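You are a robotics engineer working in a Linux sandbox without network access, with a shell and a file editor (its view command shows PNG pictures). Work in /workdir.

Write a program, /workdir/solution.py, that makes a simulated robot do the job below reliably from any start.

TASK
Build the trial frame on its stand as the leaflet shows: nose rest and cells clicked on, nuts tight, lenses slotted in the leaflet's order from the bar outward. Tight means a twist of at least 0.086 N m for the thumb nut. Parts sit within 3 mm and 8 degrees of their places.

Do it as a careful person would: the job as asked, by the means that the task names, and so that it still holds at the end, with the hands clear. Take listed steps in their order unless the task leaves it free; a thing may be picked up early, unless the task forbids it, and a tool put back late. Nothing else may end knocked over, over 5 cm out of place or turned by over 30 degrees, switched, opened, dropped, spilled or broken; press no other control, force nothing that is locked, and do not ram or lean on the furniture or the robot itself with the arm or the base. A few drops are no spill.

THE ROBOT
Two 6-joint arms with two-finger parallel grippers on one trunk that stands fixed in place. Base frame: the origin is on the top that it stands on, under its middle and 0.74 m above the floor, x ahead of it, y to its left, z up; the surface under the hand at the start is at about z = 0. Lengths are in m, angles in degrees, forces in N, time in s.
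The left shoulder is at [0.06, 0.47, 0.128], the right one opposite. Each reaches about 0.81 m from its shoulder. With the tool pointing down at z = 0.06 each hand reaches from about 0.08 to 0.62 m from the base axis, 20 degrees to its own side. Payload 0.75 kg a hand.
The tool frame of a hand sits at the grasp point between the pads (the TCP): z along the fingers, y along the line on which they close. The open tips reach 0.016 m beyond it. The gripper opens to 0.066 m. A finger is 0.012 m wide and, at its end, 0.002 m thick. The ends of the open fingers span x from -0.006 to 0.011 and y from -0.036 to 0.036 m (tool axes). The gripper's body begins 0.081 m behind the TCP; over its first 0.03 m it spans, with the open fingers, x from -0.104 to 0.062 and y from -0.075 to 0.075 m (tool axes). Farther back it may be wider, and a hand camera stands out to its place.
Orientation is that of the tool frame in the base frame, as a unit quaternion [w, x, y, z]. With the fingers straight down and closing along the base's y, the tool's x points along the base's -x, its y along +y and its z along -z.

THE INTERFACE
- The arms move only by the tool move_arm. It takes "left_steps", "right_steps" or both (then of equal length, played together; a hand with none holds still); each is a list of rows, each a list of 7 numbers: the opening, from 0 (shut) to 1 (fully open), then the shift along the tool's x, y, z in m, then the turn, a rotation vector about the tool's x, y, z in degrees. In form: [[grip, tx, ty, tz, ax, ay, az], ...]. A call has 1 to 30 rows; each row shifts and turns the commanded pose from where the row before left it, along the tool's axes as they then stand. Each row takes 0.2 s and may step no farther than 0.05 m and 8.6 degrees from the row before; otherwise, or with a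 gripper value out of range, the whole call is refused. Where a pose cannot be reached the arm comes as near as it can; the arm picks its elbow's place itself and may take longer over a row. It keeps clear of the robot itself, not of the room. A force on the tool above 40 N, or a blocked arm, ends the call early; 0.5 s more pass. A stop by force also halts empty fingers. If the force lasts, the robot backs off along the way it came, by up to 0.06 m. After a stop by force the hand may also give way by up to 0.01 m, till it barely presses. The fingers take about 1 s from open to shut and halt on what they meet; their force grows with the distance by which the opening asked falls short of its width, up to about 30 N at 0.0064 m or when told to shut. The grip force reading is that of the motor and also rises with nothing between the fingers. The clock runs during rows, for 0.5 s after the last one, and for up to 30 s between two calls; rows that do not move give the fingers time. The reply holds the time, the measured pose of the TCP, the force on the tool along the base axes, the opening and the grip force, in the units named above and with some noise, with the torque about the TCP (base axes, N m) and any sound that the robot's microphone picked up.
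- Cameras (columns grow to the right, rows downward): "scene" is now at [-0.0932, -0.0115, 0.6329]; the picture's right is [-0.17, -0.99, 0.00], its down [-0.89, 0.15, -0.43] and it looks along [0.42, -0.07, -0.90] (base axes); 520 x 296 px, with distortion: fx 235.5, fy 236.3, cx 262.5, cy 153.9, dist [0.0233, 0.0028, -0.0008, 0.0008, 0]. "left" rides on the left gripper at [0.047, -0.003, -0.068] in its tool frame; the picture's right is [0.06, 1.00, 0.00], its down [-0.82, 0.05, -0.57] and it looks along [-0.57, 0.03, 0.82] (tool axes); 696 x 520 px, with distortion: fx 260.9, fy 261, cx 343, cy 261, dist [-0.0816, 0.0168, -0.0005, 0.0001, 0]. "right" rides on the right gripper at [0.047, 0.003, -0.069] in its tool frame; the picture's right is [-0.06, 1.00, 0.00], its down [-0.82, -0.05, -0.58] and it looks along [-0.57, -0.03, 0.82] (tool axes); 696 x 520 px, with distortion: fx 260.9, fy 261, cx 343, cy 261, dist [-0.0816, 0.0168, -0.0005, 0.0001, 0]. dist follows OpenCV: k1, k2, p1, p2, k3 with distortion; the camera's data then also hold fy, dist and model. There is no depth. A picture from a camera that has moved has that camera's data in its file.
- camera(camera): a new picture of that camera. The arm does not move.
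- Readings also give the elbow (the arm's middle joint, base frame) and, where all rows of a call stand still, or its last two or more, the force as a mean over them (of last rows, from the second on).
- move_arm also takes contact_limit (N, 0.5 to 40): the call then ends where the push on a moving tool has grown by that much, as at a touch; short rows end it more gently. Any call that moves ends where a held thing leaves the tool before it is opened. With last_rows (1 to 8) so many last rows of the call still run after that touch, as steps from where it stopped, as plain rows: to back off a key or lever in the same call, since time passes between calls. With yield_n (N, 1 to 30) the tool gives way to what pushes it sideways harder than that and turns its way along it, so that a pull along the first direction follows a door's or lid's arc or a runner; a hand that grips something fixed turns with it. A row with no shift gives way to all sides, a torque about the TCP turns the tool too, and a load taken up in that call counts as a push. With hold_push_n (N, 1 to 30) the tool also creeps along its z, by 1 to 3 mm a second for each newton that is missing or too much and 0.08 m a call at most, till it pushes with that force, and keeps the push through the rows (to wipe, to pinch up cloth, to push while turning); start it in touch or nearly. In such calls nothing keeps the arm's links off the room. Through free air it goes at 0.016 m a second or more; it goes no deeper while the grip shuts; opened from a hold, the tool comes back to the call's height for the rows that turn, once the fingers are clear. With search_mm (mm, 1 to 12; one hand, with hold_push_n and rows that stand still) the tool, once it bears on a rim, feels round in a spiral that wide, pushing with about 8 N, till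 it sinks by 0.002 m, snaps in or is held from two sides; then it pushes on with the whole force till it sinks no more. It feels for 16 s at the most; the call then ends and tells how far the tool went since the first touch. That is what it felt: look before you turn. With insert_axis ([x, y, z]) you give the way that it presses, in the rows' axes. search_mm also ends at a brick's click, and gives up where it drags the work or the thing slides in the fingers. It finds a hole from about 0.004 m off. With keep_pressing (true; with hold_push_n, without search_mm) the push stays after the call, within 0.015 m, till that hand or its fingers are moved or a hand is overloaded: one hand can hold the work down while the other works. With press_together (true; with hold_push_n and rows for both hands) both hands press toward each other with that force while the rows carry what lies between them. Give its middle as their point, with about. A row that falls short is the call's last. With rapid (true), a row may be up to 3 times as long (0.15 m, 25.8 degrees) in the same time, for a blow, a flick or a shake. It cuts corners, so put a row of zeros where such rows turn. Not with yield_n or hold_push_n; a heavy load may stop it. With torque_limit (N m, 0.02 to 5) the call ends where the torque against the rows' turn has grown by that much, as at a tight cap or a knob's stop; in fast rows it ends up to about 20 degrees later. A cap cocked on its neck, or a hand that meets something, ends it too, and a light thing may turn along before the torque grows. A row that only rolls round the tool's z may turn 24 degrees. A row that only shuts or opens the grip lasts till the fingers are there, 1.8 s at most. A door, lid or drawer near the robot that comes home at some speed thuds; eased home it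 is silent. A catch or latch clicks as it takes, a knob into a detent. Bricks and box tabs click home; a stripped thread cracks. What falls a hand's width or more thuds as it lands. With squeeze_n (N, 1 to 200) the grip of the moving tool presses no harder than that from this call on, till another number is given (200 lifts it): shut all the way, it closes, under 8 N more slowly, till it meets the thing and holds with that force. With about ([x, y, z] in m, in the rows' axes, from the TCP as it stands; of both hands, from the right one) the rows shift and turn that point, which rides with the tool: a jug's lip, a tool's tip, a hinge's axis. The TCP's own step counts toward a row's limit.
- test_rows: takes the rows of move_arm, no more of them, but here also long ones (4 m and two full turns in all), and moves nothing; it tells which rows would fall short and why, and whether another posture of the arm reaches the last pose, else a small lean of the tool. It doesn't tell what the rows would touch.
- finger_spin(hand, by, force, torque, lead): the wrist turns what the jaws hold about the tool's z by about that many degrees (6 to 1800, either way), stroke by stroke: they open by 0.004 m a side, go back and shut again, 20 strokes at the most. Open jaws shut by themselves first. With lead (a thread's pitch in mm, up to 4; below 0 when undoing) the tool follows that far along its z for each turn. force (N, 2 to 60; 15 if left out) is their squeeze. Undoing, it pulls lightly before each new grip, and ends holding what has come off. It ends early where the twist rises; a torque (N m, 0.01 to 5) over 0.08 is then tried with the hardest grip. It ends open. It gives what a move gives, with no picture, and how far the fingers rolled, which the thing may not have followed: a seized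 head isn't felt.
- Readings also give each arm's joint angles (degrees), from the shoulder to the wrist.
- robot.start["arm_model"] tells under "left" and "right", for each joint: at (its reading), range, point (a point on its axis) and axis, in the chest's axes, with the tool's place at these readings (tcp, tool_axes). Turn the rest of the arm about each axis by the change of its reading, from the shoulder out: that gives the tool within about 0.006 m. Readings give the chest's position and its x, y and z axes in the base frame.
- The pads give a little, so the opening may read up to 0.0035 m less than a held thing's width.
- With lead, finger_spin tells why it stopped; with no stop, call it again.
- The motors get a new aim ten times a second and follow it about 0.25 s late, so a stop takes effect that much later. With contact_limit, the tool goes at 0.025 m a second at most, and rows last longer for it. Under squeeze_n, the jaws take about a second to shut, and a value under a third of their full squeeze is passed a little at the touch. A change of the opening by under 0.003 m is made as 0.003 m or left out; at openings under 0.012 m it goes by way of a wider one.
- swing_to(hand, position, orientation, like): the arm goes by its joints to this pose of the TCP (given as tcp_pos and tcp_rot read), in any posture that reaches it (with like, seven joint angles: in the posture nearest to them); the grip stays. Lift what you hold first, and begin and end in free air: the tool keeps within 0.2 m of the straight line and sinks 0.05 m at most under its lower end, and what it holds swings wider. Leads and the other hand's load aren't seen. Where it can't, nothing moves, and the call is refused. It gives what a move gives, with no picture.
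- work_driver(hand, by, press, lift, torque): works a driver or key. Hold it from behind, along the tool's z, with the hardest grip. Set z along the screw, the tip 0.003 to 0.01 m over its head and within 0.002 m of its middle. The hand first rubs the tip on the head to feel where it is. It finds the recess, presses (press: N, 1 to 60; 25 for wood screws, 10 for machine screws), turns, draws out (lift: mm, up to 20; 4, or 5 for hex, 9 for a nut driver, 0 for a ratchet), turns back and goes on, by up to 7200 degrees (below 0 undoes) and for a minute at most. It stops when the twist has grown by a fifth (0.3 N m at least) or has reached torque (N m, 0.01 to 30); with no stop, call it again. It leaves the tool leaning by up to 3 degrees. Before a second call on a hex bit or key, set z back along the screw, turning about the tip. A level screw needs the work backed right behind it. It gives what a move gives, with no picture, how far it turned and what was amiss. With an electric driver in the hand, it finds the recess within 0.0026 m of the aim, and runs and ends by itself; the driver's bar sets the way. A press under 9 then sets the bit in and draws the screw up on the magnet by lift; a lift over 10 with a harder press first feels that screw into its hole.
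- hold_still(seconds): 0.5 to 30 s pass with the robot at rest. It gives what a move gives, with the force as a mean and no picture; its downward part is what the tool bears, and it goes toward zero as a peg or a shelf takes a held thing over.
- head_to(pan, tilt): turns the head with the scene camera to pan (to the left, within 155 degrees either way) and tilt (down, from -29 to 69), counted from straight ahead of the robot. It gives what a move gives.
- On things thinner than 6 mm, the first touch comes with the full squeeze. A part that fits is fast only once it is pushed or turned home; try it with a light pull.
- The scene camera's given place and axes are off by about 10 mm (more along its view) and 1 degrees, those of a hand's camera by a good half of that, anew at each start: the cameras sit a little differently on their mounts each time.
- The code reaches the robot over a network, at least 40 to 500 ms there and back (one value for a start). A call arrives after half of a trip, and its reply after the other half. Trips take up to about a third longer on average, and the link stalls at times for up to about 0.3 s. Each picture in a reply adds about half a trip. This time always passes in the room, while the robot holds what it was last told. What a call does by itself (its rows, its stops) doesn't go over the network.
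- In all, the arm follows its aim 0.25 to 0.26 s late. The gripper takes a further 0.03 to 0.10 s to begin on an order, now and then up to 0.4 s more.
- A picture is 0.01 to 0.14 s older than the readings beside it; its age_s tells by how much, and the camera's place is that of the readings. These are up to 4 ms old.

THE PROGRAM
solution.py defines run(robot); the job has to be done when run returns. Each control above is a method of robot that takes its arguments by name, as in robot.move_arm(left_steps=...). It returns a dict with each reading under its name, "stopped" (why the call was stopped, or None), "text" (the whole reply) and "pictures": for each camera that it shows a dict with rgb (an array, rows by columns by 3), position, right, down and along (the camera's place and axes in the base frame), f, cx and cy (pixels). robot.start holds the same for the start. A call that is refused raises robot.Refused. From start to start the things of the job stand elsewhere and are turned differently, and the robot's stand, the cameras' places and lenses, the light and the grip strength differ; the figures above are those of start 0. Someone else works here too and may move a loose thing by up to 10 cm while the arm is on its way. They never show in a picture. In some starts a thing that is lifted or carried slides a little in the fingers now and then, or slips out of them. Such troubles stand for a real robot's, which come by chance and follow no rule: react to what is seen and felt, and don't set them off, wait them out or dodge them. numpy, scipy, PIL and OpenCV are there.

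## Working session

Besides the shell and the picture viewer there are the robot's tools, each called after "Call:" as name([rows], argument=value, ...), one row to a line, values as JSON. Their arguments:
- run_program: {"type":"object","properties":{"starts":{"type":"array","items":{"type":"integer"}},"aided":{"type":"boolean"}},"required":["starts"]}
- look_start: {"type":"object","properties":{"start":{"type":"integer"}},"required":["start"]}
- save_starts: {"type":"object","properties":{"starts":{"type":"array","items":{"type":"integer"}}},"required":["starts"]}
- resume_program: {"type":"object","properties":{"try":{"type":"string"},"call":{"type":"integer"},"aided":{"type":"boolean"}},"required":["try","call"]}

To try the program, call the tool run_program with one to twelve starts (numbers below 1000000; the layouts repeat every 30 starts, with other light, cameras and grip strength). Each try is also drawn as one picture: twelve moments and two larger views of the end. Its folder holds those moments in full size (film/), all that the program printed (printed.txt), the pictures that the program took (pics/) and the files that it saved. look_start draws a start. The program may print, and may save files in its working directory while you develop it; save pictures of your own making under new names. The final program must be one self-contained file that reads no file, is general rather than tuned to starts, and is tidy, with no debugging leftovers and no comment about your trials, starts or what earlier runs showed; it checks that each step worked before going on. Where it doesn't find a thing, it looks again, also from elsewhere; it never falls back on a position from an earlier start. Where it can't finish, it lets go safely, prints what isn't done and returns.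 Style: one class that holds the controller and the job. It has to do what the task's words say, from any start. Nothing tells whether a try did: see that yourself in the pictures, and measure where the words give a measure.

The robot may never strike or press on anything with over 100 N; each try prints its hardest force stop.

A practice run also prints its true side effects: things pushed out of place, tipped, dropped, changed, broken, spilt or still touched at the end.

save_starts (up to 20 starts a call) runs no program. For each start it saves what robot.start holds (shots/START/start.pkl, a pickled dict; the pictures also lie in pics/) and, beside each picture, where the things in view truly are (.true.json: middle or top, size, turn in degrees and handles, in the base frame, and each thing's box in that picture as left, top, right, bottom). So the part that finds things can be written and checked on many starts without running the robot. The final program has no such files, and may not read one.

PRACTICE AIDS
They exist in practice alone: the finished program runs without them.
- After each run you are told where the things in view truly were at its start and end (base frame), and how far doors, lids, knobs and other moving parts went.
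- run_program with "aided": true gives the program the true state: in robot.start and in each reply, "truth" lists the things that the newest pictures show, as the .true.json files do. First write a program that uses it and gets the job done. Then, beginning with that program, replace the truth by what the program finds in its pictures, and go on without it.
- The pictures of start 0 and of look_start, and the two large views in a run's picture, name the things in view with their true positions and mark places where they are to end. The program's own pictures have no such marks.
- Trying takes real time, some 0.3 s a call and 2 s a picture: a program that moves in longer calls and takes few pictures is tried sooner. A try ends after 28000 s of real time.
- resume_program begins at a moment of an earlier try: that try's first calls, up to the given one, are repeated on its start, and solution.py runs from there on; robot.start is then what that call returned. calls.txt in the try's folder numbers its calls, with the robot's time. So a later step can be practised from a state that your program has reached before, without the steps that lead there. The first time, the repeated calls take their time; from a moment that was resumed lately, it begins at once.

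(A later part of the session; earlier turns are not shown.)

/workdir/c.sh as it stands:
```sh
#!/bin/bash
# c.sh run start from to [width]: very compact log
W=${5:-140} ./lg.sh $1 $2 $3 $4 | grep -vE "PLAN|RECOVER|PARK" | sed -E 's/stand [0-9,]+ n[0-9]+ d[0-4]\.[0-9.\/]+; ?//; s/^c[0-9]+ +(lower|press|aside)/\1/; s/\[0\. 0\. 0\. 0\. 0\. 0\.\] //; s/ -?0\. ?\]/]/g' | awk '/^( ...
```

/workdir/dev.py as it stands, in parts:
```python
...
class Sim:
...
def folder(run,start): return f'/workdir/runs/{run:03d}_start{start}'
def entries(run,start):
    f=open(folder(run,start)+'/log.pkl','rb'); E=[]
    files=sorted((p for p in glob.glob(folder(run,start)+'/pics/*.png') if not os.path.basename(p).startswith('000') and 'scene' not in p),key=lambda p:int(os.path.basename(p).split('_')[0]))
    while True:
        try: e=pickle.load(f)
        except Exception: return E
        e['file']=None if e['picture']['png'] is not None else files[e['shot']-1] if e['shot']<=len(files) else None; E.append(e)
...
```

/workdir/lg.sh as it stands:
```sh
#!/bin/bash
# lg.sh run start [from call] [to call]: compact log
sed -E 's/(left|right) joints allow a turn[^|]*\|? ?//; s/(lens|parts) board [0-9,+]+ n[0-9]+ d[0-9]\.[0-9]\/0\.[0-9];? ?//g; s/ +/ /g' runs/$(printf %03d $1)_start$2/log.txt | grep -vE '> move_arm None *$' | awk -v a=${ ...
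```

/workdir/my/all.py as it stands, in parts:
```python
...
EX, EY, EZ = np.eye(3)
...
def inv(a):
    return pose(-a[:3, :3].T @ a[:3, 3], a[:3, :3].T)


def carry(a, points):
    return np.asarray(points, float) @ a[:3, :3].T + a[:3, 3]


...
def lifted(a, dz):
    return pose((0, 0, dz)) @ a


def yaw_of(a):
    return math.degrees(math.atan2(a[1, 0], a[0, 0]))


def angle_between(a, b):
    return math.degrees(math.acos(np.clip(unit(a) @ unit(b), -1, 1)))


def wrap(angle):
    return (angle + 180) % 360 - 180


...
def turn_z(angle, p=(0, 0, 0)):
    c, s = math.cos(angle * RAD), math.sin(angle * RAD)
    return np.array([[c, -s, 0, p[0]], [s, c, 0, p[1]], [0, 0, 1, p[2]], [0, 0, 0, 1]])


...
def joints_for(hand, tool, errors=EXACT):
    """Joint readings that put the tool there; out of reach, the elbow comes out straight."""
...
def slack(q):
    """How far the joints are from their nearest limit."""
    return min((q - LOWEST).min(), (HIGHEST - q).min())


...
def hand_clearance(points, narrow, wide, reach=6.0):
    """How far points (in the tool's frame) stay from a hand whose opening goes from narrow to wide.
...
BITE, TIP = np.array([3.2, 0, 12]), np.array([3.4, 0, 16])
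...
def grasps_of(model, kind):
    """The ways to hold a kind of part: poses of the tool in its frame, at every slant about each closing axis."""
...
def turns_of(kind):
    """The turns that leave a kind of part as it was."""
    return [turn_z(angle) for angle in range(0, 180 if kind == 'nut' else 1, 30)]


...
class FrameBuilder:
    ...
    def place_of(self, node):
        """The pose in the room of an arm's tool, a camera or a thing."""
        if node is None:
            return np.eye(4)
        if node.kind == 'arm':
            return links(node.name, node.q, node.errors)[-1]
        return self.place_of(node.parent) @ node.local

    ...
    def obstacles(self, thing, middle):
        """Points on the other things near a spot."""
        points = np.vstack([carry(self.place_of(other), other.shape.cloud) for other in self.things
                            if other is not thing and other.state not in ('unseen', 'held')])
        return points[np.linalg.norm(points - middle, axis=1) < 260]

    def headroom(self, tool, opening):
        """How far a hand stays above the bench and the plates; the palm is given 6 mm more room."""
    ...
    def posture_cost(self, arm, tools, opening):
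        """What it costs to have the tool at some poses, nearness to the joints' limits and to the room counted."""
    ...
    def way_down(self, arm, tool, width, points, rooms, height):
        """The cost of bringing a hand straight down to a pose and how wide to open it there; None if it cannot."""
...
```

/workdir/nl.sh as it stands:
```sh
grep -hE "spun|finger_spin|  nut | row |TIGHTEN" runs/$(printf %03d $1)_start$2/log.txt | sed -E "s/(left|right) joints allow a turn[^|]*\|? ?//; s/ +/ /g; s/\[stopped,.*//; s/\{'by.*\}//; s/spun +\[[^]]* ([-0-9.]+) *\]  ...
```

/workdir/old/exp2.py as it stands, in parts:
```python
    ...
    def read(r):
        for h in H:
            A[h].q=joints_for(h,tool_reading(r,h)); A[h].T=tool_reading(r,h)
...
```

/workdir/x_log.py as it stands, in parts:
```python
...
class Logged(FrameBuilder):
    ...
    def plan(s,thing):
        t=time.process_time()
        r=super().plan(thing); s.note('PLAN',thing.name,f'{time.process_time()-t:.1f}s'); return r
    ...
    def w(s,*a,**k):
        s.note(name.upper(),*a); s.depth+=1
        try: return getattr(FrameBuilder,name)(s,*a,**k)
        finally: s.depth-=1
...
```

View /workdir/my/a.png

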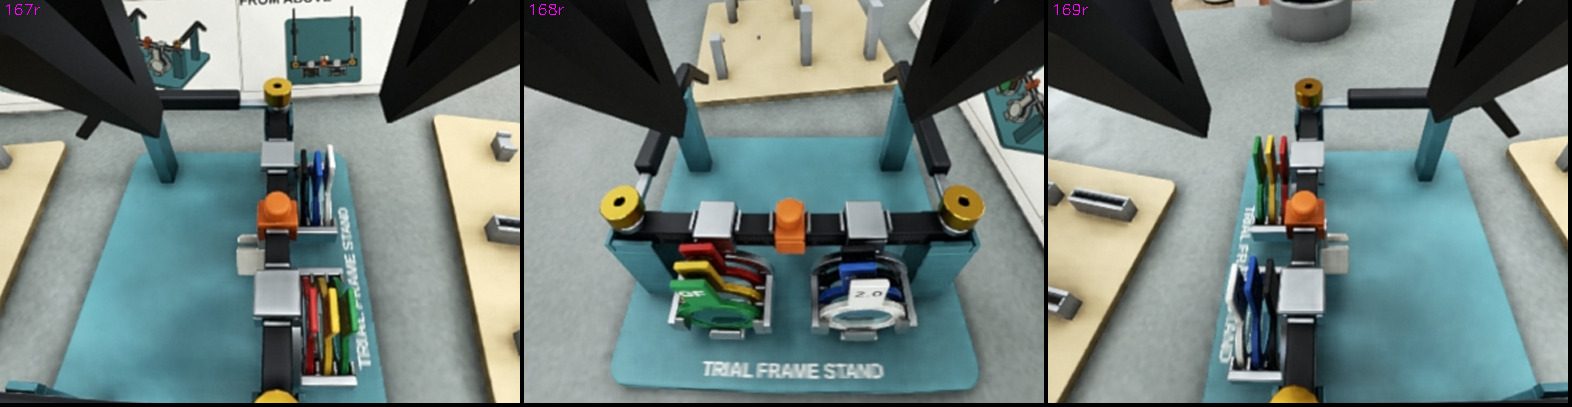

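View /workdir/runs/020_start56/film.png

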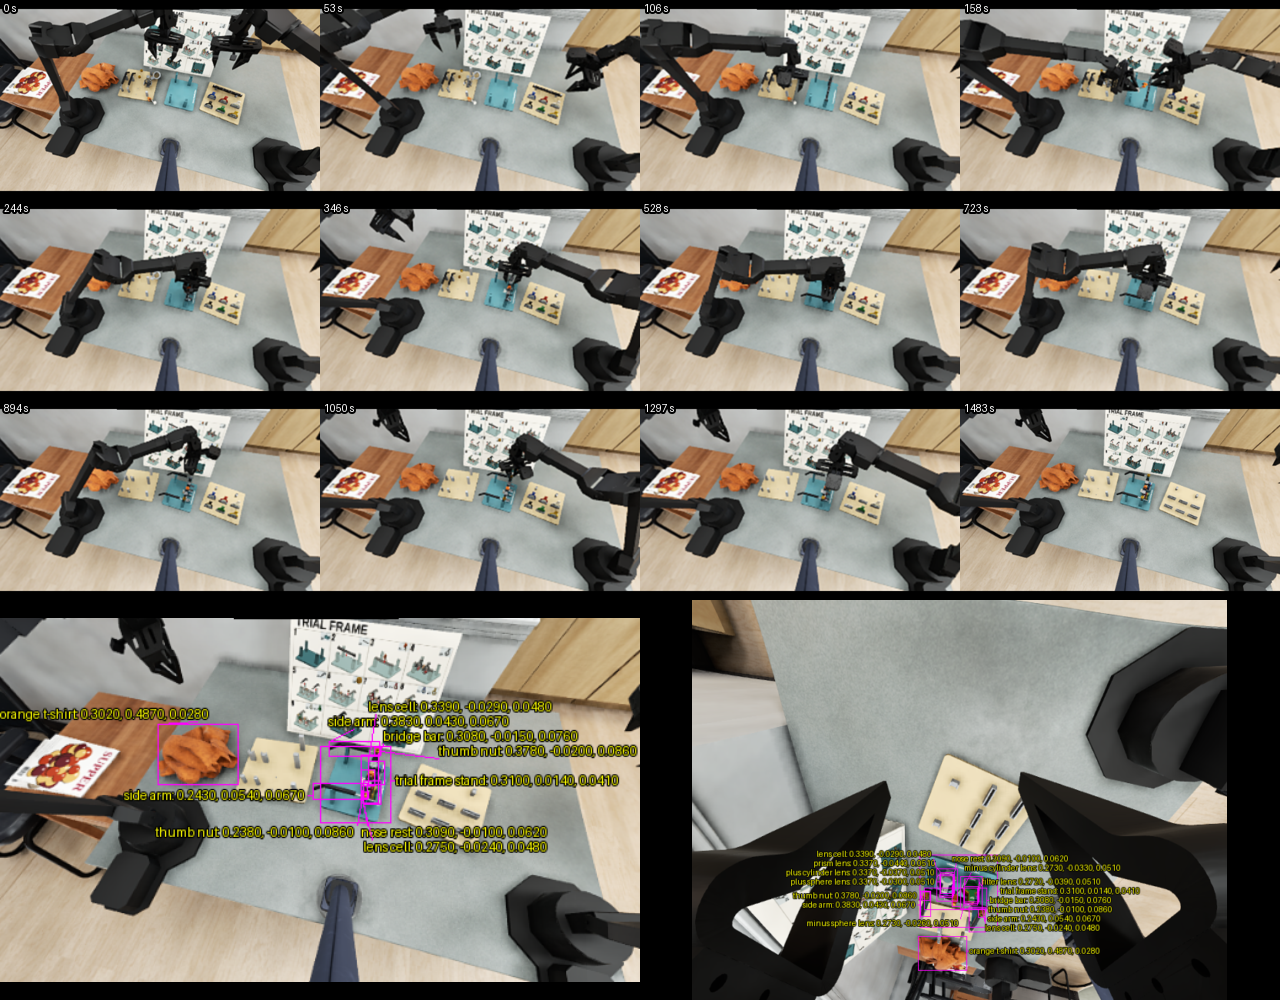

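```bash
cd /workdir && cat > my/q8.py <<'E'
exec(open('dev.py').read())
N={'minus sphere lens':'red','plus sphere lens':'black','minus cylinder lens':'yellow','plus cylinder lens':'blue','filter lens':'green','prism lens':'white'}
for run,s in [map(int,a.split(':')) for a in sys.argv[1:]]:
    R={n:[] for n in N}; H={n:[] for n in N}; t0={}
    for e in entries(run,s):
        T=e['truth'] or []; S=[t for t in T if t['name']=='trial frame stand']
        for t in T:
            if t['name'] in N:
                if abs(t['centre'][2]-0.051)<0.003: t0.setdefault(t['name'],e['time']); R[t['name']].append((round(e['time']-t0[t['name']]),t['tilt']))
                elif abs(t['centre'][2]-0.038)<0.002: H[t['name']].append(t['tilt'])
    for n in N:
        o=[];l=None
        for a,b in R[n]:
            if b!=l: o.append(f'{a}s:{b}'); l=b
        print(s,N[n],'home',sorted(set(H[n])),' '.join(o),'end',R[n][-1][0] if R[n] else '')
E
python my/q8.py 20:18 20:27 20:56 20:23 20:28 20:22
```

```text
18 red home [4] 0s:4 121s:7 167s:8 end 307
18 black home [4] 0s:8 end 254
18 yellow home [4] 0s:4 46s:5 113s:7 end 186
18 blue home [4] 0s:4 67s:5 123s:7 end 140
18 green home [4] 0s:8 end 73
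18 white home [4] 0s:5 end 17
27 red home [4] 0s:5 64s:6 127s:8 end 316
27 black home [4] 0s:3 63s:4 121s:5 235s:6 end 252
27 yellow home [4] 0s:5 172s:6 end 189
27 blue home [4] 0s:8 end 131
27 green home [4] 0s:4 57s:5 end 74
27 white home [4] 0s:3 end 17
56 red home [4] 0s:5 47s:6 95s:8 end 256
56 black home [4] 0s:2 100s:4 199s:6 end 210
56 yellow home [4] 0s:5 105s:8 end 162
56 blue home [4] 0s:8 end 109
56 green home [4] 0s:8 end 56
56 white home [4] 0s:2 end 10
23 red home [4] 0s:8 140s:15 145s:8 end 496
23 black home [4] 0s:8 97s:15 102s:8 end 453
23 yellow home [4] 0s:8 40s:16 44s:8 end 395
23 blue home [4] 0s:12 83s:13 end 329
23 green home [4] 0s:2 29s:4 67s:5 end 275
23 white home [4]  end 
28 red home [4] 0s:5 45s:6 101s:9 106s:8 end 128
28 black home [4] 0s:5 56s:9 61s:8 110s:15 end 545
28 yellow home [4]  end 
28 blue home [4]  end 
28 green home [4]  end 
28 white home [4]  end 
22 red home [4]  end 
22 black home [4]  end 
22 yellow home [4]  end 
22 blue home [4]  end 
22 green home [4]  end 
22 white home [4]  end 
```

```bash
cd /workdir && grep -h "finger_spin" runs/01[89]_start*/log.txt | sed -E 's/(left|right) joints allow a turn[^|]*\|? ?//; s/ +/ /g' | cut -c1-330 | head -24; grep -n "finger_spin" -B12 -A14 runs/019_start5/solution.py | sed -n 1,90p | cut -c1-170
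```

```text
 457 c306 > finger_spin None fingers rolled: 430.0 | strokes: 4
 476 c307 > finger_spin the grip shut on nothing fingers rolled: 0.0 | strokes: 0 | stopped: the grip shut on nothing
 478 c308 > finger_spin the jaws are shut, and hold nothing fingers rolled: 0.0 | strokes: 0 | stopped: the jaws are shut, and hold nothing
 480 c309 > finger_spin the jaws are shut, and hold nothing fingers rolled: 0.0 | strokes: 0 | stopped: the jaws are shut, and hold nothing
 898 c458 > finger_spin None stops so far: 22 | fingers rolled: 451.0 | strokes: 7
 971 c460 > finger_spin the grip shut on nothing stops so far: 22 | fingers rolled: 203.0 | strokes: 4 | stopped: the grip shut on nothing
 379 c198 > finger_spin None fingers rolled: 691.0 | strokes: 8
 450 c200 > finger_spin the grip shut on nothing fingers rolled: 180.0 | strokes: 2 | stopped: the grip shut on nothing
 478 c218 > finger_spin the jaws are shut, and hold nothing fingers rolled: 0.0 | strokes: 0 | stopped: the jaws are shut, and hold nothing
 481 c220 > finger_spin the jaws are shut, and hold nothing fingers rolled: 0.0 | strokes: 0 | stopped: the jaws are shut, and hold nothing
 484 c222 > finger_spin the jaws are shut, and hold nothing fingers rolled: 0.0 | strokes: 0 | stopped: the jaws are shut, and hold nothing
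 487 c224 > finger_spin the jaws are shut, and hold nothing fingers rolled: 0.0 | strokes: 0 | stopped: the jaws are shut, and hold nothing
 622 c278 > finger_spin None fingers rolled: 786.0 | strokes: 8
 684 c280 > finger_spin None fingers rolled: 660.0 | strokes: 7
 736 c298 > finger_spin None fingers rolled: 360.0 | strokes: 3
 772 c300 > finger_spin None fingers rolled: 360.0 | strokes: 3
 799 c302 > finger_spin it turns too hard, or the strokes slip, at about 0.14 N m fingers rolled: 44.0 | strokes: 2 | stopped: it turns too hard, or the strokes slip, at about 0.14 N m
 803 c304 > finger_spin the jaws are shut, and hold nothing fingers rolled: 0.0 | strokes: 0 | stopped: the jaws are shut, and hold nothing
 1225 c760 > finger_spin None stops so far: 1, the hardest at 40 N | fingers rolled: 870.0 | strokes: 6
 1250 c762 > finger_spin the grip shut on nothing stops so far: 1, the hardest at 40 N | fingers rolled: 0.0 | strokes: 0 | stopped: the grip shut on nothing
 818 c471 > finger_spin None fingers rolled: 1050.0 | strokes: 7
 886 c473 > finger_spin None fingers rolled: 1080.0 | strokes: 7
 908 c475 > finger_spin the twist at the wrist rose to the torque asked for fingers rolled: 47.0 | strokes: 2 | stopped: the twist at the wrist rose to the torque asked for
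 955 c532 > finger_spin the grip shut on nothing fingers rolled: 330.0 | strokes: 3 | stopped: the grip shut on nothing
2235-    B=Logged(robot,state)
2236-    try:
2237-        if 'experiment' in globals(): experiment(B)
2238-        elif state is None: B.build()
2239-        else: B.work()
2240-    except Exception: B.note(traceback.format_exc()[-600:])
2241-    B.note('END')
2242-
2243-KEYS={46: (np.float64(-0.0784), np.float64(-0.0065), np.float64(0.6465)), 76: (np.float64(-0.078), np.float64(-0.0001), np.float64(0.6467)), 106: (np.float64(-0.0749
2244-LIMIT,SKIP=1150,12
2245-def _spin(s,arm,thing):
2246-    def spin(**k):
2247:        q=arm.q; r=s.call('finger_spin',hand=arm.name,**k); arm.sure=False
2248-        s.note('spun',k,q,'->',arm.q,'op',float(arm.opening),'tq',str(r[arm.name+'_torque']),arm.force,'tool',twist(inv(s.place_of(thing.base)@thing.goal)@s.place_of
2249-        s.loosen(thing,(0.1,0.1,1,0,0,0)); s.look(arm,thing.base,thing); s.note('nut',*s.misfit(thing,s.place_of(thing)))
2250-        return r
2251-    def row(*rows):
2252-        r=s.call('move_arm',**{arm.name+'_steps':[list(x) for x in rows]}); s.note('row',rows[0][0],rows[0][6],'q6',float(arm.q[5]),'tq',str(r[arm.name+'_torque']),'
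2253-    by=360 if s.exp==76 else 1800
2254-    for k in range(8 if by==360 else 4):
2255-        r=spin(by=by,force=15,torque=0.1,lead=0.7)
2256-        if r['stopped'] or r.get('fingers rolled',by)<0.5*by and k: break
2257-    Z=[0,0,0,0,0]
2258-    for k in range(3): row([0.42,*Z,-20],[0.42,*Z,0],[0.42,*Z,0])
2259-    for k in range(3): row([0.42,*Z,2],[0.42,*Z,0],[0.42,*Z,0],[0.42,*Z,0])
2260-    row([0,*Z,0])
2261-    for k in range(8):
```

```bash
cd /workdir && ./c.sh 20 56 330 560 150 | cut -c1-200 | grep -vE "^c[0-9]+ #" | head -90
```

```text
c330 stroke 312.00 14.40 0.042 [-1.7 4.7 0.5] [ 0.5 -0.2 0.1]
c332 stroke 312.00 14.40 0.047 [ 1.8 -4.2 0.6] [ 0.5 -0.2]
c336 sits True [-0.1 0.2 3.6] 1.17 [3.6]
c336 TIGHTEN left nut
aside [0.2]; lower 0.78 -1.09 [ 1.1 -2.3 1.9] [ 0.1 -0.1]; c349 stroke 312.00 14.40 0.037 [-0.5 -1.6 -0.4] [-0. 0.7 2.2]
c351 stroke 312.00 14.40 0.007 [ 1.1 -5. 1.6] [0. 0.2 2.5]
c353 stroke 312.00 14.40 0.018 [ 0.3 -2.3 0.3] [-0.6 0.5 3. ]
c357 sits True [-0.2 0.2 2. ] 1.24 [2.]
c357 TIGHTEN left nut
aside [0.9]; aside [0.7]; lower -0.00 -0.50 [ 2.1 -5.9 2. ] [-0.9 0.4]; c376 > move_arm stopped in row 15 (left hand): the held thing left the tool; the commanded pose is now the measured one stopped 
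c376 SETBACK the left arm was stopped: stopped in row 15 (left hand): the held thing left the tool; the commanded pose is now the measured one
c377 TIGHTEN left nut
aside [0.3]; lower -0.00 2.93 [ 1.2 -3.4 1.6] [0.3 0.1]; lower -2.93 -0.07 [-0.4 -0.1 2.4] [0.1 0.1]; c392 > move_arm stopped in row 8 (left hand): the held thing left the tool; the commanded pose is 
c392 SETBACK the left arm was stopped: stopped in row 8 (left hand): the held thing left the tool; the commanded pose is now the measured one
c394 TIGHTEN left nut
aside [0.2]; lower -0.00 3.32 [-2.2 7.6 -0.6] [0.1 0.]; lower -3.00 -1.68 [ 0.4 -1.3 2.3] [-0.1 0.3]; c409 > move_arm stopped in row 6 (left hand): the held thing left the tool; the commanded pose is 
c409 SETBACK the left arm was stopped: stopped in row 6 (left hand): the held thing left the tool; the commanded pose is now the measured one
c410 TIGHTEN left nut
aside [0.3]; lower 0.00 2.22 [ 0.6 -0.5 2.4] [-0.1 0.8]; lower -2.22 -1.88 [ 1.1 -4.6 -1.4] [0.5 0.2]; c425 > move_arm stopped in row 6 (left hand): the held thing left the tool; the commanded pose is
c425 SETBACK the left arm was stopped: stopped in row 6 (left hand): the held thing left the tool; the commanded pose is now the measured one
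c426 TIGHTEN left nut
aside [1.1]; aside [0.5]; lower -0.00 1.87 [ 2. -7.4 1.5] [ 0.5 -0.8]; lower -1.87 1.79 [-1.7 2.6 1. ] [-0.2 1.6]; lower -3.66 -2.44 [ 3. -8.7 -0.3] [-0.5 -0.6]; c448 > move_arm stopped in row 14 (lef
c448 SETBACK the left arm was stopped: stopped in row 14 (left hand): the held thing left the tool; the commanded pose is now the measured one
c449 TIGHTEN left nut
c452 SETBACK the bar is not as it was
c453 EXAMINE bar
c460 TIGHTEN left nut
aside [0.1]; lower 0.39 1.08 [0.6 1.8 2.6] [ 0.5 -0.4]; lower -0.69 0.70 [0.2 1.2 0.6] [ 0.2 -0.1]; lower -1.49 -1.13 [1.9 2.5 2. ] [-0.2 -0.]; c475 > move_arm stopped in row 7 (right hand): the held 
c475 SETBACK the right arm was stopped: stopped in row 7 (right hand): the held thing left the tool; the commanded pose is now the measured one
c476 TIGHTEN left nut
aside [0.4]; lower 0.44 -0.45 [1.9 2. 2.5] [ 0.1 -0.2]; c490 > move_arm stopped in row 7 (right hand): the held thing left the tool; the commanded pose is now the measured one stopped in row 7 (right 
c490 SETBACK the right arm was stopped: stopped in row 7 (right hand): the held thing left the tool; the commanded pose is now the measured one
c492 TIGHTEN left nut
aside [0.4]; lower 0.41 0.84 [1.4 2.3 2.7] [-0.4 0.5]; lower -0.43 0.41 [-0.2 -0.2 2.1] [-0.3 -1.2]; lower -1.23 -0.19 [2.6 5.6 0.2] [ 0. -0.6]; c508 > move_arm stopped in row 7 (right hand): the held
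c508 SKIPPED left nut the right arm was stopped: stopped in row 7 (right hand): the held thing left the tool; the commanded pose is now the measured o
c509 EXAMINE right nut
c515 best right nut 1 0.74 [359. 254.1 14.1] up [0. 0. 1.]
c515 best right nut 24 0.75 [359. 254.1 14.2] up [ 0. -0. 1.]
c515 PICK left right nut grasp[0. 0. 8.5]z[ 0. -0.3 -1. ]y[-1. 0.] [ 0. 0. 0. 0. 0. 30.] 39.60
c519 SETBACK the right nut does not show
c520 EXAMINE right nut
c526 best right nut 1 0.48 [358.3 254.4 14.4] up [ 0. -0. 1.]
c526 best right nut 22 0.50 [358.3 254.3 14.4] up [-0. -0. 1.]
c526 PICK left right nut grasp[0. 0. 8.5]z[ 0. -0.3 -1. ]y[1. 0.] [ 0. 0. 0. 0. 0. 60.] 39.60
aside [0.5]; lower 0.39 -0.27 [-4.6 3.3 0.4] [-0.1 0.]; c539 opening 14.80
c541 INSERT left right nut 29.60
aside [0.5]; lower 6.50 6.03 [-6. 8.9 -3.4] [0.2 0.1]; lower 3.50 6.62 [ 4.3 -6.5 1.5] [-0.6 0.9]; lower 0.50 3.61 [ 7.5 -11.5 2.4] [-0.4 0.6]; lower -2.50 3.60 [ 7.7 -9.9 4.4] [-0.5 0.6]; lower -5.50
```

```bash
cd /workdir && for s in 15 17 18 22 23 25 27 28 29 56 30 42; do grep -E " twist " runs/020_start$s/log.txt | awk -v s=$s '{c=substr($2,2)+0; if(c>l+1) printf "\n%s %s: ",s,$2; l=c; printf "%s ",$4} END{if(NR)print ""}'; done | grep . | cut -c1-220; cat runs/020_start18/calls.txt | sed -n '1,3p;500,503p' | cut -c1-200; cat runs/020_start18/printed.txt | head -20 | cut -c1-400
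```

```text
18 c642: 0.048 0.025 -0.025 -0.027 -0.022 0.014 0.076 0.069 0.158 0.100 0.100 0.136 0.130 0.141 0.207 0.128 0.160 0.194 0.168 0.188 0.241 
23 c509: 0.121 0.101 0.121 0.131 0.161 0.141 0.171 0.180 0.140 0.141 0.141 0.121 0.051 0.062 0.032 0.061 0.000 0.021 0.031 0.081 0.131 0.200 0.191 0.181 0.221 
23 c673: 0.059 0.031 0.008 0.041 0.040 0.048 0.119 0.098 0.156 0.152 0.184 0.184 0.194 0.163 0.193 0.194 0.221 
27 c543: 0.120 0.161 0.150 0.141 0.100 0.111 0.121 0.141 0.081 0.080 0.121 0.050 0.060 -0.010 0.041 -0.049 0.052 0.061 0.082 0.132 0.161 0.150 0.159 0.141 0.159 
27 c615: 0.190 0.220 
28 c446: 0.170 0.112 0.150 0.161 0.150 0.141 0.131 0.152 0.162 0.181 0.180 0.141 0.149 0.128 0.128 0.108 0.028 0.070 0.100 0.081 0.051 0.051 0.009 -0.060 0.031 
29 c718: 0.025 0.027 0.037 0.023 0.012 0.019 0.003 0.014 0.034 0.004 0.039 -0.019 -0.018 -0.005 0.019 0.036 0.009 0.019 0.007 -0.010 0.017 0.024 0.024 0.000 0.019 
42 c635: -0.008 0.034 0.024 0.046 0.090 0.145 0.221 0.246 
1 3.0 s swing_to
2 5.4 s move_arm
3 5.6 s camera
500 759.3 s camera
501 761.8 s move_arm
502 762.0 s camera
503 763.5 s move_arm
```

```bash
cd /workdir && for s in 18 27 22 23 28; do echo "== $s"; grep -E "TIGHTEN|stroke |sits|held thing|twist |SKIPPED|INSERT.*nut" runs/020_start$s/log.txt | sed -n '/INSERT.*nut/,$p' | grep -v "^ *[0-9]* c[0-9]* *SETBACK" | awk '/TIGHTEN/{printf "\n%s T%s ",$2,substr($4,1,1)} /INSERT/{printf "\n%s INS ",$2} / stroke /{printf "s%d(%s) ",$4,$6} /sits/{printf "sits%s ",$NF} /held thing/&&/move_arm/{printf "LEFT@%s ",$8} / twist /{printf "t"} /SKIPPED/{printf "SKIP "}' | grep -E " T| INS" | tr '\n' ';' | cut -c1-1100; echo; done
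```

```text
== 18
c555 INS sits[4.] ;c578 Tl s312(-0.001) s312(0.009) s312(0.007) sits[2.2] ;c605 Tl s312(-0.015) s312(0.001) s312(-0.013) sits[0.7] ;c627 Tl s312(0.035) tttttttttttttttttttttsits[0.2] ;c686 INS sits[4.6] ;c703 Tr s312(0.028) s312(0.007) s312(0.014) sits[3.] ;c733 Tr s312(-0.001) s312(0.041) s312(0.032) sits[1.5] ;c754 Tr s312(0.101) LEFT@6 ;c771 Tr LEFT@6 ;c786 Tr LEFT@6 ;c810 Tr LEFT@8 ;c825 Tr LEFT@6 ;c840 Tr LEFT@8 ;c855 Tr LEFT@14 ;c870 Tr LEFT@14 ;c891 Tr LEFT@6 SKIP sits[0.] sits[-0.] sits[0.] sits[-0.] sits[-0.6] sits[-0.] ;

== 27
c389 INS ;c433 INS sits[6.] ;c458 Tl s312(0.042) s312(0.041) s312(-0.011) sits[4.3] ;c479 Tl s312(0.021) s312(0.009) s312(-0.009) sits[0.7] ;c500 Tl ;c528 Tl s312(0.099) tttttttttttttttttttttttttsits[0.4] ;c570 Tl LEFT@14 ;c598 Tl s312(0.120) ttsits[0.5] ;c639 INS ;c646 INS sits[4.2] ;c668 Tr s312(-0.019) s312(0.001) s312(0.001) sits[3.2] ;c696 Tr s312(0.021) s312(0.030) s312(0.031) sits[1.7] ;c724 Tr s312(0.156) s312(0.018) s312(0.003) sits[3.1] ;c746 Tr LEFT@15 ;c761 Tr LEFT@7 ;c783 Tr LEFT@9 SKIP sits[-0.1] sits[-0.] sits[-0.] sits[-0.] sits[-0.] sits[-0.] ;

== 22
c363 INS ;c367 INS ;c372 INS ;c377 INS sits[5.1] ;c393 Tl s312(0.058) s312(0.027) s312(-0.011) sits[3.5] ;c420 Tl s312(0.046) s312(0.024) s312(0.006) sits[1.2] ;c448 Tl s312(0.074) LEFT@14 ;c464 Tl LEFT@6 ;c480 Tl LEFT@11 ;c495 Tl LEFT@8 SKIP ;c532 INS sits[5.] ;c552 Tr s312(0.046) s312(0.010) s312(-0.017) sits[3.2] ;c575 Tr s0(0.022) s0(-0.016) s0(0.006) sits[3.1] ;c603 Tr s0(0.003) s0(0.023) s0(0.012) sits[2.9] ;c624 Tr s0(0.044) s0(0.012) s0(0.026) sits[2.8] ;c647 Tr s0(0.002) s0(0.016) s0(0.006) sits[2.9] ;c668 Tr s0(-0.006) s0(0.011) s0(0.029) sits[2.6] ;c691 Tr s0(0.016) s0(0.007) s0(0.057) sits[2.7] ;c712 Tr s0(-0.015) s0(-0.012) s0(-0.018) sits[2.8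] ;c752 Tr s0(-0.004) s0(0.027) s0(0.029) sits[2.6] ;c773 Tr s0(0.012) s0(0.001) s0(-0.025) sits[2.6] ;c794 Tr s0(0.056) s0(0.002) s0(-0.014) sits[2.5] ;c827 Tr s0(0.026) s0(0.018) s0(0.018) sits[2.5] ;c849 Tr s0(-0.014) s0(-0.027) s0(0.003) sits[2.5] ;c883 Tr s0(0.035) s0(0.000) s0(-0.027) sits[2.3] ;c905 Tr s0(0.017) s0(0.008) s0(-0.021) sits[2.4] ;c927 Tr s0(-0.036) s0(0.006) s0(0.002) sits[2.4] ;c950 Tr s0(-0.016) s0(0.003) s0(0

== 23
c413 INS sits[4.8] ;c429 Tl s312(0.027) s312(0.057) s312(0.033) sits[-0.7] ;c464 Tl s312(0.018) s312(0.026) s312(-0.009) sits[0.9] ;c487 Tl s312(0.110) tttttttttttttttttttttttttsits[0.5] ;c557 INS ;c564 INS sits[4.2] ;c582 Tr s312(0.040) s312(0.005) s312(0.047) sits[2.8] ;c605 Tr s312(-0.002) s312(0.024) s312(0.019) sits[1.] ;c645 Tr s312(0.048) tttttttttttttttttsits[0.2] sits[-0.] sits[-1.5] sits[0.] sits[0.] sits[-0.] SKIP ;

== 28
c343 INS sits[3.] ;c362 Tl s312(0.038) s312(0.030) s312(0.010) sits[2.4] ;c390 Tl s312(0.051) s312(0.032) s312(-0.006) sits[0.7] ;c430 Tl s312(0.110) tttttttttttttttttttttttttsits[0.3] ;c473 Tl LEFT@6 ;c494 Tl LEFT@6 ;c517 Tl LEFT@5 ;c533 Tl LEFT@5 ;c548 Tl LEFT@15 ;c568 Tl LEFT@10 ;c585 Tl LEFT@15 ;c619 Tl LEFT@7 SKIP ;c678 INS sits[4.5] ;c702 Tr s312(0.070) s312(0.028) s312(0.007) sits[3.3] ;c730 Tr s312(0.003) s312(0.031) s312(0.038) sits[1.3] ;c758 Tr s312(-0.000) LEFT@13 ;c774 Tr LEFT@6 ;c790 Tr LEFT@7 ;c805 Tr LEFT@6 ;c821 Tr LEFT@8 ;c836 Tr LEFT@6 ;c858 Tr LEFT@6 SKIP sits[0.] sits[-0.] sits[0.] sits[0.] sits1.7] ;
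```

```bash
cd /workdir && cat > my/q9.py <<'E'
exec(open('dev.py').read()); import re
run,s,a,b=map(int,sys.argv[1:5]); L=open(folder(run,s)+'/log.txt').read(); calls={int(k):int(c) for c,k in re.findall(r'c(\d+) +#(\d+)',L)}; last=None
for e in entries(run,s):
    c=calls.get(e['shot'],-1); T=e['truth'] or []; S=[t for t in T if t['name']=='trial frame stand']
    if a<=c<=b and S:
        M=turn_z(S[0]['yaw'],np.array(S[0]['centre'])*(1000,1000,0)); o=f"S({S[0]['centre'][0]*1000:.0f},{S[0]['centre'][1]*1000:.0f},{S[0]['yaw']:.0f})"
        for t in sorted(T,key=lambda t:t['name']):
            p=carry(inv(M),np.array(t['centre'])*1000)
            if t['name'] in('thumb nut','bridge bar') and abs(p[0])<90 and abs(p[1])<80 and 70<p[2]<100 : o+=f" {'bar' if 'bar' in t['name'] else 'nut'+'LR'[int(p[0]>0)]} z{p[2]:.0f} y{wrap(t['yaw']-S[0]['yaw']):.0f} t{t['tilt']}"
        if o!=last: print(f'c{c}',o)
        last=o
E
for a in "23 413 680" "27 433 640" "28 343 540" "18 555 800"; do echo == $a; python my/q9.py 20 $a; done
```

```text
== 23 413 680
c413 S(272,-6,4) bar z76 y0 t0
c429 S(272,-6,4) bar z76 y0 t0 nutL z90 y89 t0
c457 S(272,-6,4) bar z76 y0 t0 nutL z88 y-126 t0
c487 S(272,-6,4) bar z76 y0 t0 nutL z87 y23 t0
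c536 S(272,-6,4) bar z76 y0 t0 nutL z86 y72 t0
c582 S(272,-6,4) bar z76 y0 t0 nutL z86 y72 t0 nutR z90 y-52 t0
c605 S(272,-6,4) bar z76 y0 t0 nutL z86 y72 t0 nutR z88 y100 t0
c645 S(272,-6,4) bar z76 y0 t0 nutL z86 y72 t0 nutR z86 y-129 t0
== 27 433 640
c433 S(339,12,-176) bar z76 y0 t0
c452 S(339,12,-176) bar z76 y0 t0 nutL z90 y15 t0
c479 S(339,12,-176) bar z76 y0 t0 nutL z88 y176 t0
c500 S(339,12,-176) bar z76 y0 t0 nutL z87 y-47 t0
c570 S(339,12,-176) bar z76 y-1 t0 nutL z86 y1 t0
c601 S(339,12,-176) bar z76 y0 t0 nutL z86 y1 t0
c619 S(339,12,-176) bar z76 y-1 t0 nutL z86 y-2 t0
== 28 343 540
c343 S(326,17,-168) bar z76 y0 t0
c362 S(326,17,-168) bar z76 y0 t0 nutL z90 y37 t0
c390 S(326,17,-168) bar z76 y0 t0 nutL z88 y173 t0
c430 S(326,17,-168) bar z76 y0 t0 nutL z87 y-36 t0
c473 S(326,17,-168) bar z76 y0 t0 nutL z86 y25 t0
c497 S(327,16,-169) bar z76 y0 t0 nutL z86 y19 t0
== 18 555 800
c555 S(298,69,-92) bar z76 y0 t9
c578 S(298,69,-92) bar z76 y0 t5 nutL z90 y-23 t5
c605 S(298,69,-92) bar z76 y0 t0 nutL z88 y129 t0
c627 S(298,69,-92) bar z76 y0 t0 nutL z87 y-97 t0
c665 S(298,69,-92) bar z76 y0 t0 nutL z86 y-40 t0
c667 S(298,69,-92) bar z76 y0 t0
c689 S(298,69,-92) bar z76 y0 t0 nutL z86 y-40 t0
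c703 S(298,69,-92) bar z76 y0 t0 nutR z90 y66 t0 nutL z86 y-39 t0
c733 S(298,69,-92) bar z76 y0 t0 nutR z88 y-149 t0 nutL z86 y-39 t0
c754 S(298,69,-92) bar z76 y0 t0 nutR z86 y-14 t0 nutL z86 y-39 t0
c774 S(298,70,-92) bar z76 y0 t0 nutR z86 y69 t0 nutL z86 y-39 t0
c789 S(299,69,-92) bar z76 y1 t0 nutR z86 y59 t0 nutL z86 y-39 t0
```

```bash
cd /workdir && for s in 15 17 18 22 23 25 27 28 29 56 30 42; do echo -n "$s: "; grep -E "SETBACK|SKIPPED|LOSE|NOWAY|Error" runs/020_start$s/log.txt | grep -vE "held thing|nut does not show|no hand gets at the bar" | sed -E 's/ +/ /g; s/^ ?[0-9]+ //; s/SETBACK //; s/the //g; s/does not/n/' | awk '{c=$1; $1=""; if($0==l){n++} else {if(n>1)printf "x%d",n; printf "; %s%s",c,$0; n=1} l=$0} END{if(n>1)printf "x%d",n; print ""}' | cut -c1-900; done
```

```text
15: ; c525 bar is not as it wasx2; c584 bar n go home; c622 bar is not as it was; c657 left hand n come into line; c673 bar n go homex2
17: ; c47 bar n go in; c173 LOSE left cell; c185 NOWAY left cellx6
18: ; c57 bar n go inx4; c431 left side arm n go inx3
22: ; c287 left side arm n go in
23: ; c386 right side arm n go home; c836 blue lens n go in; c939 right hand n come into line; c947 white lens n showx2; c970 white lens has moved; c1014 white lens n showx2; c1036 SKIPPED white lens white lens n show; TypeError: 'NoneType' object is not subscriptable
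25: ; c103 nose rest n go inx3; c190 left cell n go inx2; c208 bar is not as it was; c303 right cell n go in; c306 bar is not as it was; c322 LOSE right cell; c339 bar n go homex13; c592 right cell n show; c600 LOSE right cell; c778 left nut n go inx10; c913 SKIPPED left nut left nut n go in; c922 LOSE left nut
27: ; c59 bar n go in; c403 LOSE left nut; c527 left hand n come into line
28: ; c972 yellow lens n go in; c977 stand n show; c1112 bar is not as it was; c1129 LOSE blue lens; c1132 NOWAY bar; c1188 blue lens is not between fingers as it should bex3; if s.now>LIMIT: raise TimeoutError; TimeoutError
29: ; c152 left cell n go in; c155 left cell n show; c359 LOSE left nut; c491 bar is not as it was; c519 bar n go homex11; c693 bar is not as it wasx2; c819 LOSE right nut; c822 NOWAY barx3
56: ; c452 bar is not as it was
30: ; c402 LOSE left nut; c573 bar is not as it was; c581 NOWAY barx6
42: ; c320 right side arm n showx6; c375 SKIPPED right side arm right side arm n show; c408 LOSE right side arm; c663 bar is not as it was; c681 LOSE red lens; c684 NOWAY barx6
```

```bash
cd /workdir && ./c.sh 20 17 150 215 170 | head -40; python - <<'E'
exec(open('dev.py').read())
E=entries(20,17); last=None
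for e in E:
    o=[(t['name'][:11],[round(x*1000) for x in t['centre']],t['yaw'],t['tilt']) for t in e['truth'] or [] if t['name'] in('lens cell','trial parts board','trial frame stand') or 'board' in t['name']]
    if e['shot'] in (20,28,33,36,40): print(e['shot'],o)
E
```

```text
aside [0.8]; aside [0.8]; lower 0.00 3.75 [ 0.9 5.7 -0.2] [-0.7 -0.8]; lower -3.00 1.26 [ 3.2 10. 2.9] [-0.4 0.1]; lower -6.00 0.82 [ 2. 6. 15.7] [-0.8 -0.3]; c163 > move_arm None heard: snap
press -0.64 [-0.3 -3. 9.9]; c166 #36 R !parts board 49 n62; bar 66,66 n271 d1.5/0.2; nose rest 59,58 n166 d1.4/0.6
c166 sits True [ 0.3 -0.1 0.1] 0.66 [0.2]
c166 EXAMINE left cell
c169 #37 L 
c171 #38 L !lens board 65 n73
c173 #39 L stand 73 n175 d1.2/0.2
c173 best left cell 24 0.15 [307.9 259.2 31.2] up [-0.1 1. -0.1]
c173 LOSE left cell
c173 FIND left cell
c173 SEARCH [left cell] [345.2 234.7] 130
c175 #40 L stand 79,80 n281 d0.5/0.1
c177 #41 L 
c179 #42 L stand 70,70 n284 d1.0/0.2
c179 best left cell 24 0.60 [280.1 257.7 23.8] up [ 0. 0.9 -0.5]
c179 EXAMINE left cell
c181 #43 L 
c183 #44 L stand 78,78 n516 d1.1/0.1
c185 #45 L stand 79,79 n364 d0.9/0.1
c185 best left cell 1 0.62 [280.2 257.8 23.7] up [ 0. 0.9 -0.5]
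c185 best left cell 24 0.63 [280.2 257.8 23.6] up [ 0. 0.9 -0.5]
c185 NOWAY left cell
c185 EXAMINE left cell
c187 #46 L stand 77,77 n345 d1.0/0.2
c189 #47 L 
c191 #48 L 
c191 best left cell 1 0.62 [280.2 257.9 23.6] up [ 0. 0.9 -0.5]
c191 best left cell 24 0.61 [280.2 257.9 23.6] up [ 0. 0.9 -0.5]
c191 NOWAY left cell
c191 EXAMINE left cell
c193 #49 L 
c195 #50 L stand 79,79 n508 d1.1/0.1
c197 #51 L stand 78,78 n348 d0.8/0.2
c197 best left cell 1 0.61 [280.3 258. 23.8] up [ 0. 0.9 -0.5]
c197 best left cell 24 0.62 [280.3 258. 23.8] up [ 0. 0.9 -0.5]
c197 NOWAY left cell
c197 EXAMINE left cell
c199 #52 L stand 77,77 n342 d0.7/0.1
c201 #53 L 
c203 #54 L 
20 [('trial frame', [238, 28, 41], -105.0, 0), ('lens cell', [355, 231, 28], -95.0, 90), ('lens cell', [394, 122, 20], -33.0, 90), ('frame parts', [322, 253, 35], -90.0, 0)]
28 [('trial frame', [238, 28, 41], -105.0, 0), ('lens cell', [289, 255, 23], -99.0, 118), ('lens cell', [394, 122, 20], -33.0, 90), ('trial lens ', [329, -218, 12], -85.0, 0)]
33 [('trial frame', [239, 30, 41], -105.0, 0), ('lens cell', [289, 255, 23], -99.0, 118), ('lens cell', [394, 122, 20], -33.0, 90), ('frame parts', [322, 253, 35], -90.0, 0)]
36 [('trial frame', [239, 30, 41], -105.0, 0), ('lens cell', [289, 255, 23], -99.0, 118), ('lens cell', [394, 122, 20], -33.0, 90), ('frame parts', [322, 253, 35], -90.0, 0)]
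40 [('trial frame', [239, 30, 41], -105.0, 0), ('lens cell', [289, 255, 23], -99.0, 118), ('lens cell', [394, 122, 20], -33.0, 90), ('frame parts', [322, 253, 35], -90.0, 0)]
```

```bash
cd /workdir && cat my/q3.py; sed -n 1,80p dev.py | grep -n "def \|class " ; T=0 P=1 BOX=130,10,560,340 python v.py 20 17 43r 44r 45
```

```text
exec(open('dev.py').read()); exec(open('x_log.py').read()); os.chdir('my')
from collections import Counter
for a in sys.argv[1:]:
    s,k=map(int,a.split(':')); B=Logged(Sim(s),open(f'scene{s}.pkl','rb').read()); th=B.parts[k]
    for t in B.parts[:k]: B.put(t,t.base,B.goal_of(t),'placed')
    P=B.place_of(th); print(a,th.name,'low',carry(P,th.shape.hull)[:,2].min().round(1),'mid',carry(P,th.shape.middle),'leaflet',B.leaflet[:3,3],yaw_of(B.leaflet),'top',PLATE_TOP)
    print([ (t['name'],np.round(np.array(t['centre'])*1000),t['tilt']) for t in start_truth(s) if th.kind.split()[-1] in t['name']])
    pts=B.obstacles(th,P[:3,3]); own=carry(P,th.shape.cloud); C=Counter()
    for arm,g,turn in itertools.product(B.arms[:1],grasps_of(th.model,th.kind),turns_of(th.kind)):
        T=P@turn@g.tool; key=tuple(carry(g.tool,BITE).round().astype(int).tolist())
        if abs(T[2,1])>=0.5 or angle_between(T[:3,2],-EZ)>66: continue
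        q=joints_for(arm.name,T,arm.errors)
        if slack(q)<0: r='reach'
        elif B.posture_cost(arm,[T,lifted(T,12)],g.width+8)==math.inf: r='room'
        elif B.headroom(T,g.width+8)+1.2<0.2: r='floor'
        elif not (w:=B.way_down(arm,T,g.width,pts,(24,14,8),12)): r='things'
        elif not all(hand_clearance(carry(inv(lifted(T,z)),own),w[1],w[1])>1 for z in (5,12,22)): r='own'
        else: r='ok'
        C[key,r]+=1
    print(sorted(C.items()))
6:def tile(ims,out='my/a.png',width=1800):
16:def start_truth(s):
21:class Fake:
22:    class Refused(Exception): pass
23:    def __init__(s,start): s.start=start
24:def fake(s): return Fake(pickle.load(open(f'/workdir/shots/{s}/start.pkl','rb')))
25:def draw(rgb,view,items,scale=2,crop=None,flip=True,text=''):
39:class Sim:
41:    class Refused(Exception): pass
42:    def __init__(s,n):
45:    def reply(s):
51:    def play(s,h):
53:    def swing_to(s,hand,position,orientation,like):
55:    def move_arm(s,**kw):
59:    def camera(s,camera):
62:class _U(pickle.Unpickler):
63:    def persistent_load(s,k): return SHAPES.get(k)
64:    def find_class(s,m,n): return Node if n in('Node','SimpleNamespace') else super().find_class(m,n)
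65:def folder(run,start): return f'/workdir/runs/{run:03d}_start{start}'
66:def entries(run,start):
73:def pic(e):
75:def restore(e):
```

View /workdir/my/a.png

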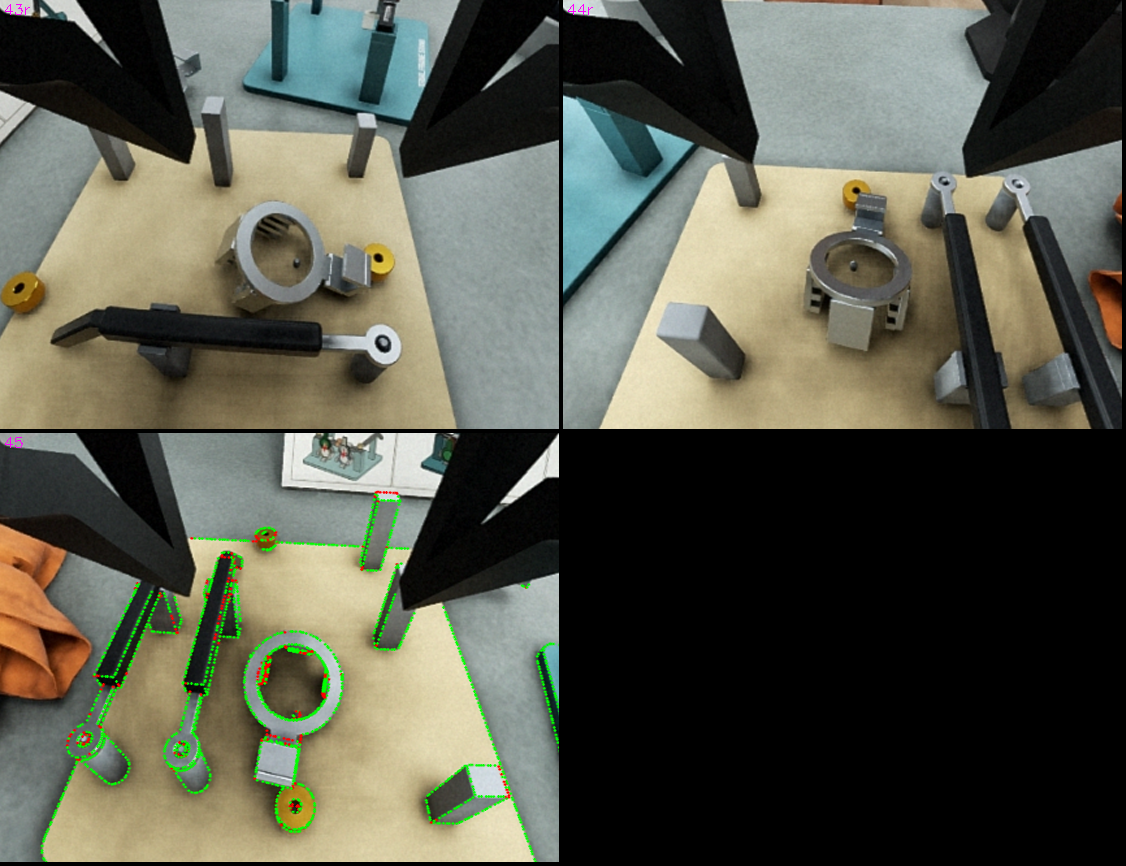

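```bash
cd /workdir && cat > my/q3.py <<'E'
# q3.py run:start:call:part - why no picks
exec(open('dev.py').read()); exec(open('x_log.py').read()); os.chdir('my')
from collections import Counter
for a in sys.argv[1:]:
    run,s,c,k=map(int,a.split(':')); B=Logged(Sim(s%30),open(f'{folder(run,s)}/states/{c}.pkl','rb').read()); th=B.parts[k]
    P=B.place_of(th); print(a,th.name,th.state,'low',carry(P,th.shape.hull)[:,2].min().round(1),'mid',carry(P,th.shape.middle),'leaflet',B.leaflet[:3,3],yaw_of(B.leaflet))
    pts=B.obstacles(th,P[:3,3]); own=carry(P,th.shape.cloud); C=Counter()
    for arm,g,turn in itertools.product(B.arms,grasps_of(th.model,th.kind),turns_of(th.kind)):
        T=P@turn@g.tool; key=arm.name[0]+str(carry(g.tool,BITE).round().astype(int).tolist()).replace(' ','')+'xyz'[np.abs(g.tool[:3,1]).argmax()]
        if abs(T[2,1])>=0.5 or angle_between(T[:3,2],-EZ)>66: continue
        q=joints_for(arm.name,T,arm.errors)
        if slack(q)<0: continue
        elif B.posture_cost(arm,[T,lifted(T,12)],g.width+8)==math.inf: r='room'
        elif B.headroom(T,g.width+8)+1.2<0.2: r='floor'
        elif not (w:=B.way_down(arm,T,g.width,pts,(24,14,8),12)): r='things'
        elif not all(hand_clearance(carry(inv(lifted(T,z)),own),w[1],w[1])>1 for z in (5,12,22)): r='own'
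        else: r='ok'
        C[key,r]+=1
    print(' '.join(f'{k}:{r}{n}' for (k,r),n in sorted(C.items()))); t=time.time(); st=B.plan(th); print(st and (st.func.__name__,*map(_s,st.args)),time.time()-t)
E
python my/q3.py 20:17:185:2
```

```text
20:17:185:2 left cell loose low 8.6 mid [280.2 257.8  23.6] leaflet [490.  70.   0.] -4.0
l[0,-20,-56]x:floor2 l[0,-20,-56]x:own3 l[0,-20,-56]x:things1 l[0,-22,-37]x:floor4 l[0,-22,-37]x:things14 l[0,-9,-37]x:floor2 l[0,-9,-37]x:things16 l[0,0,-1]x:floor1 l[0,0,-1]x:things13
None 0.920743465423584
```

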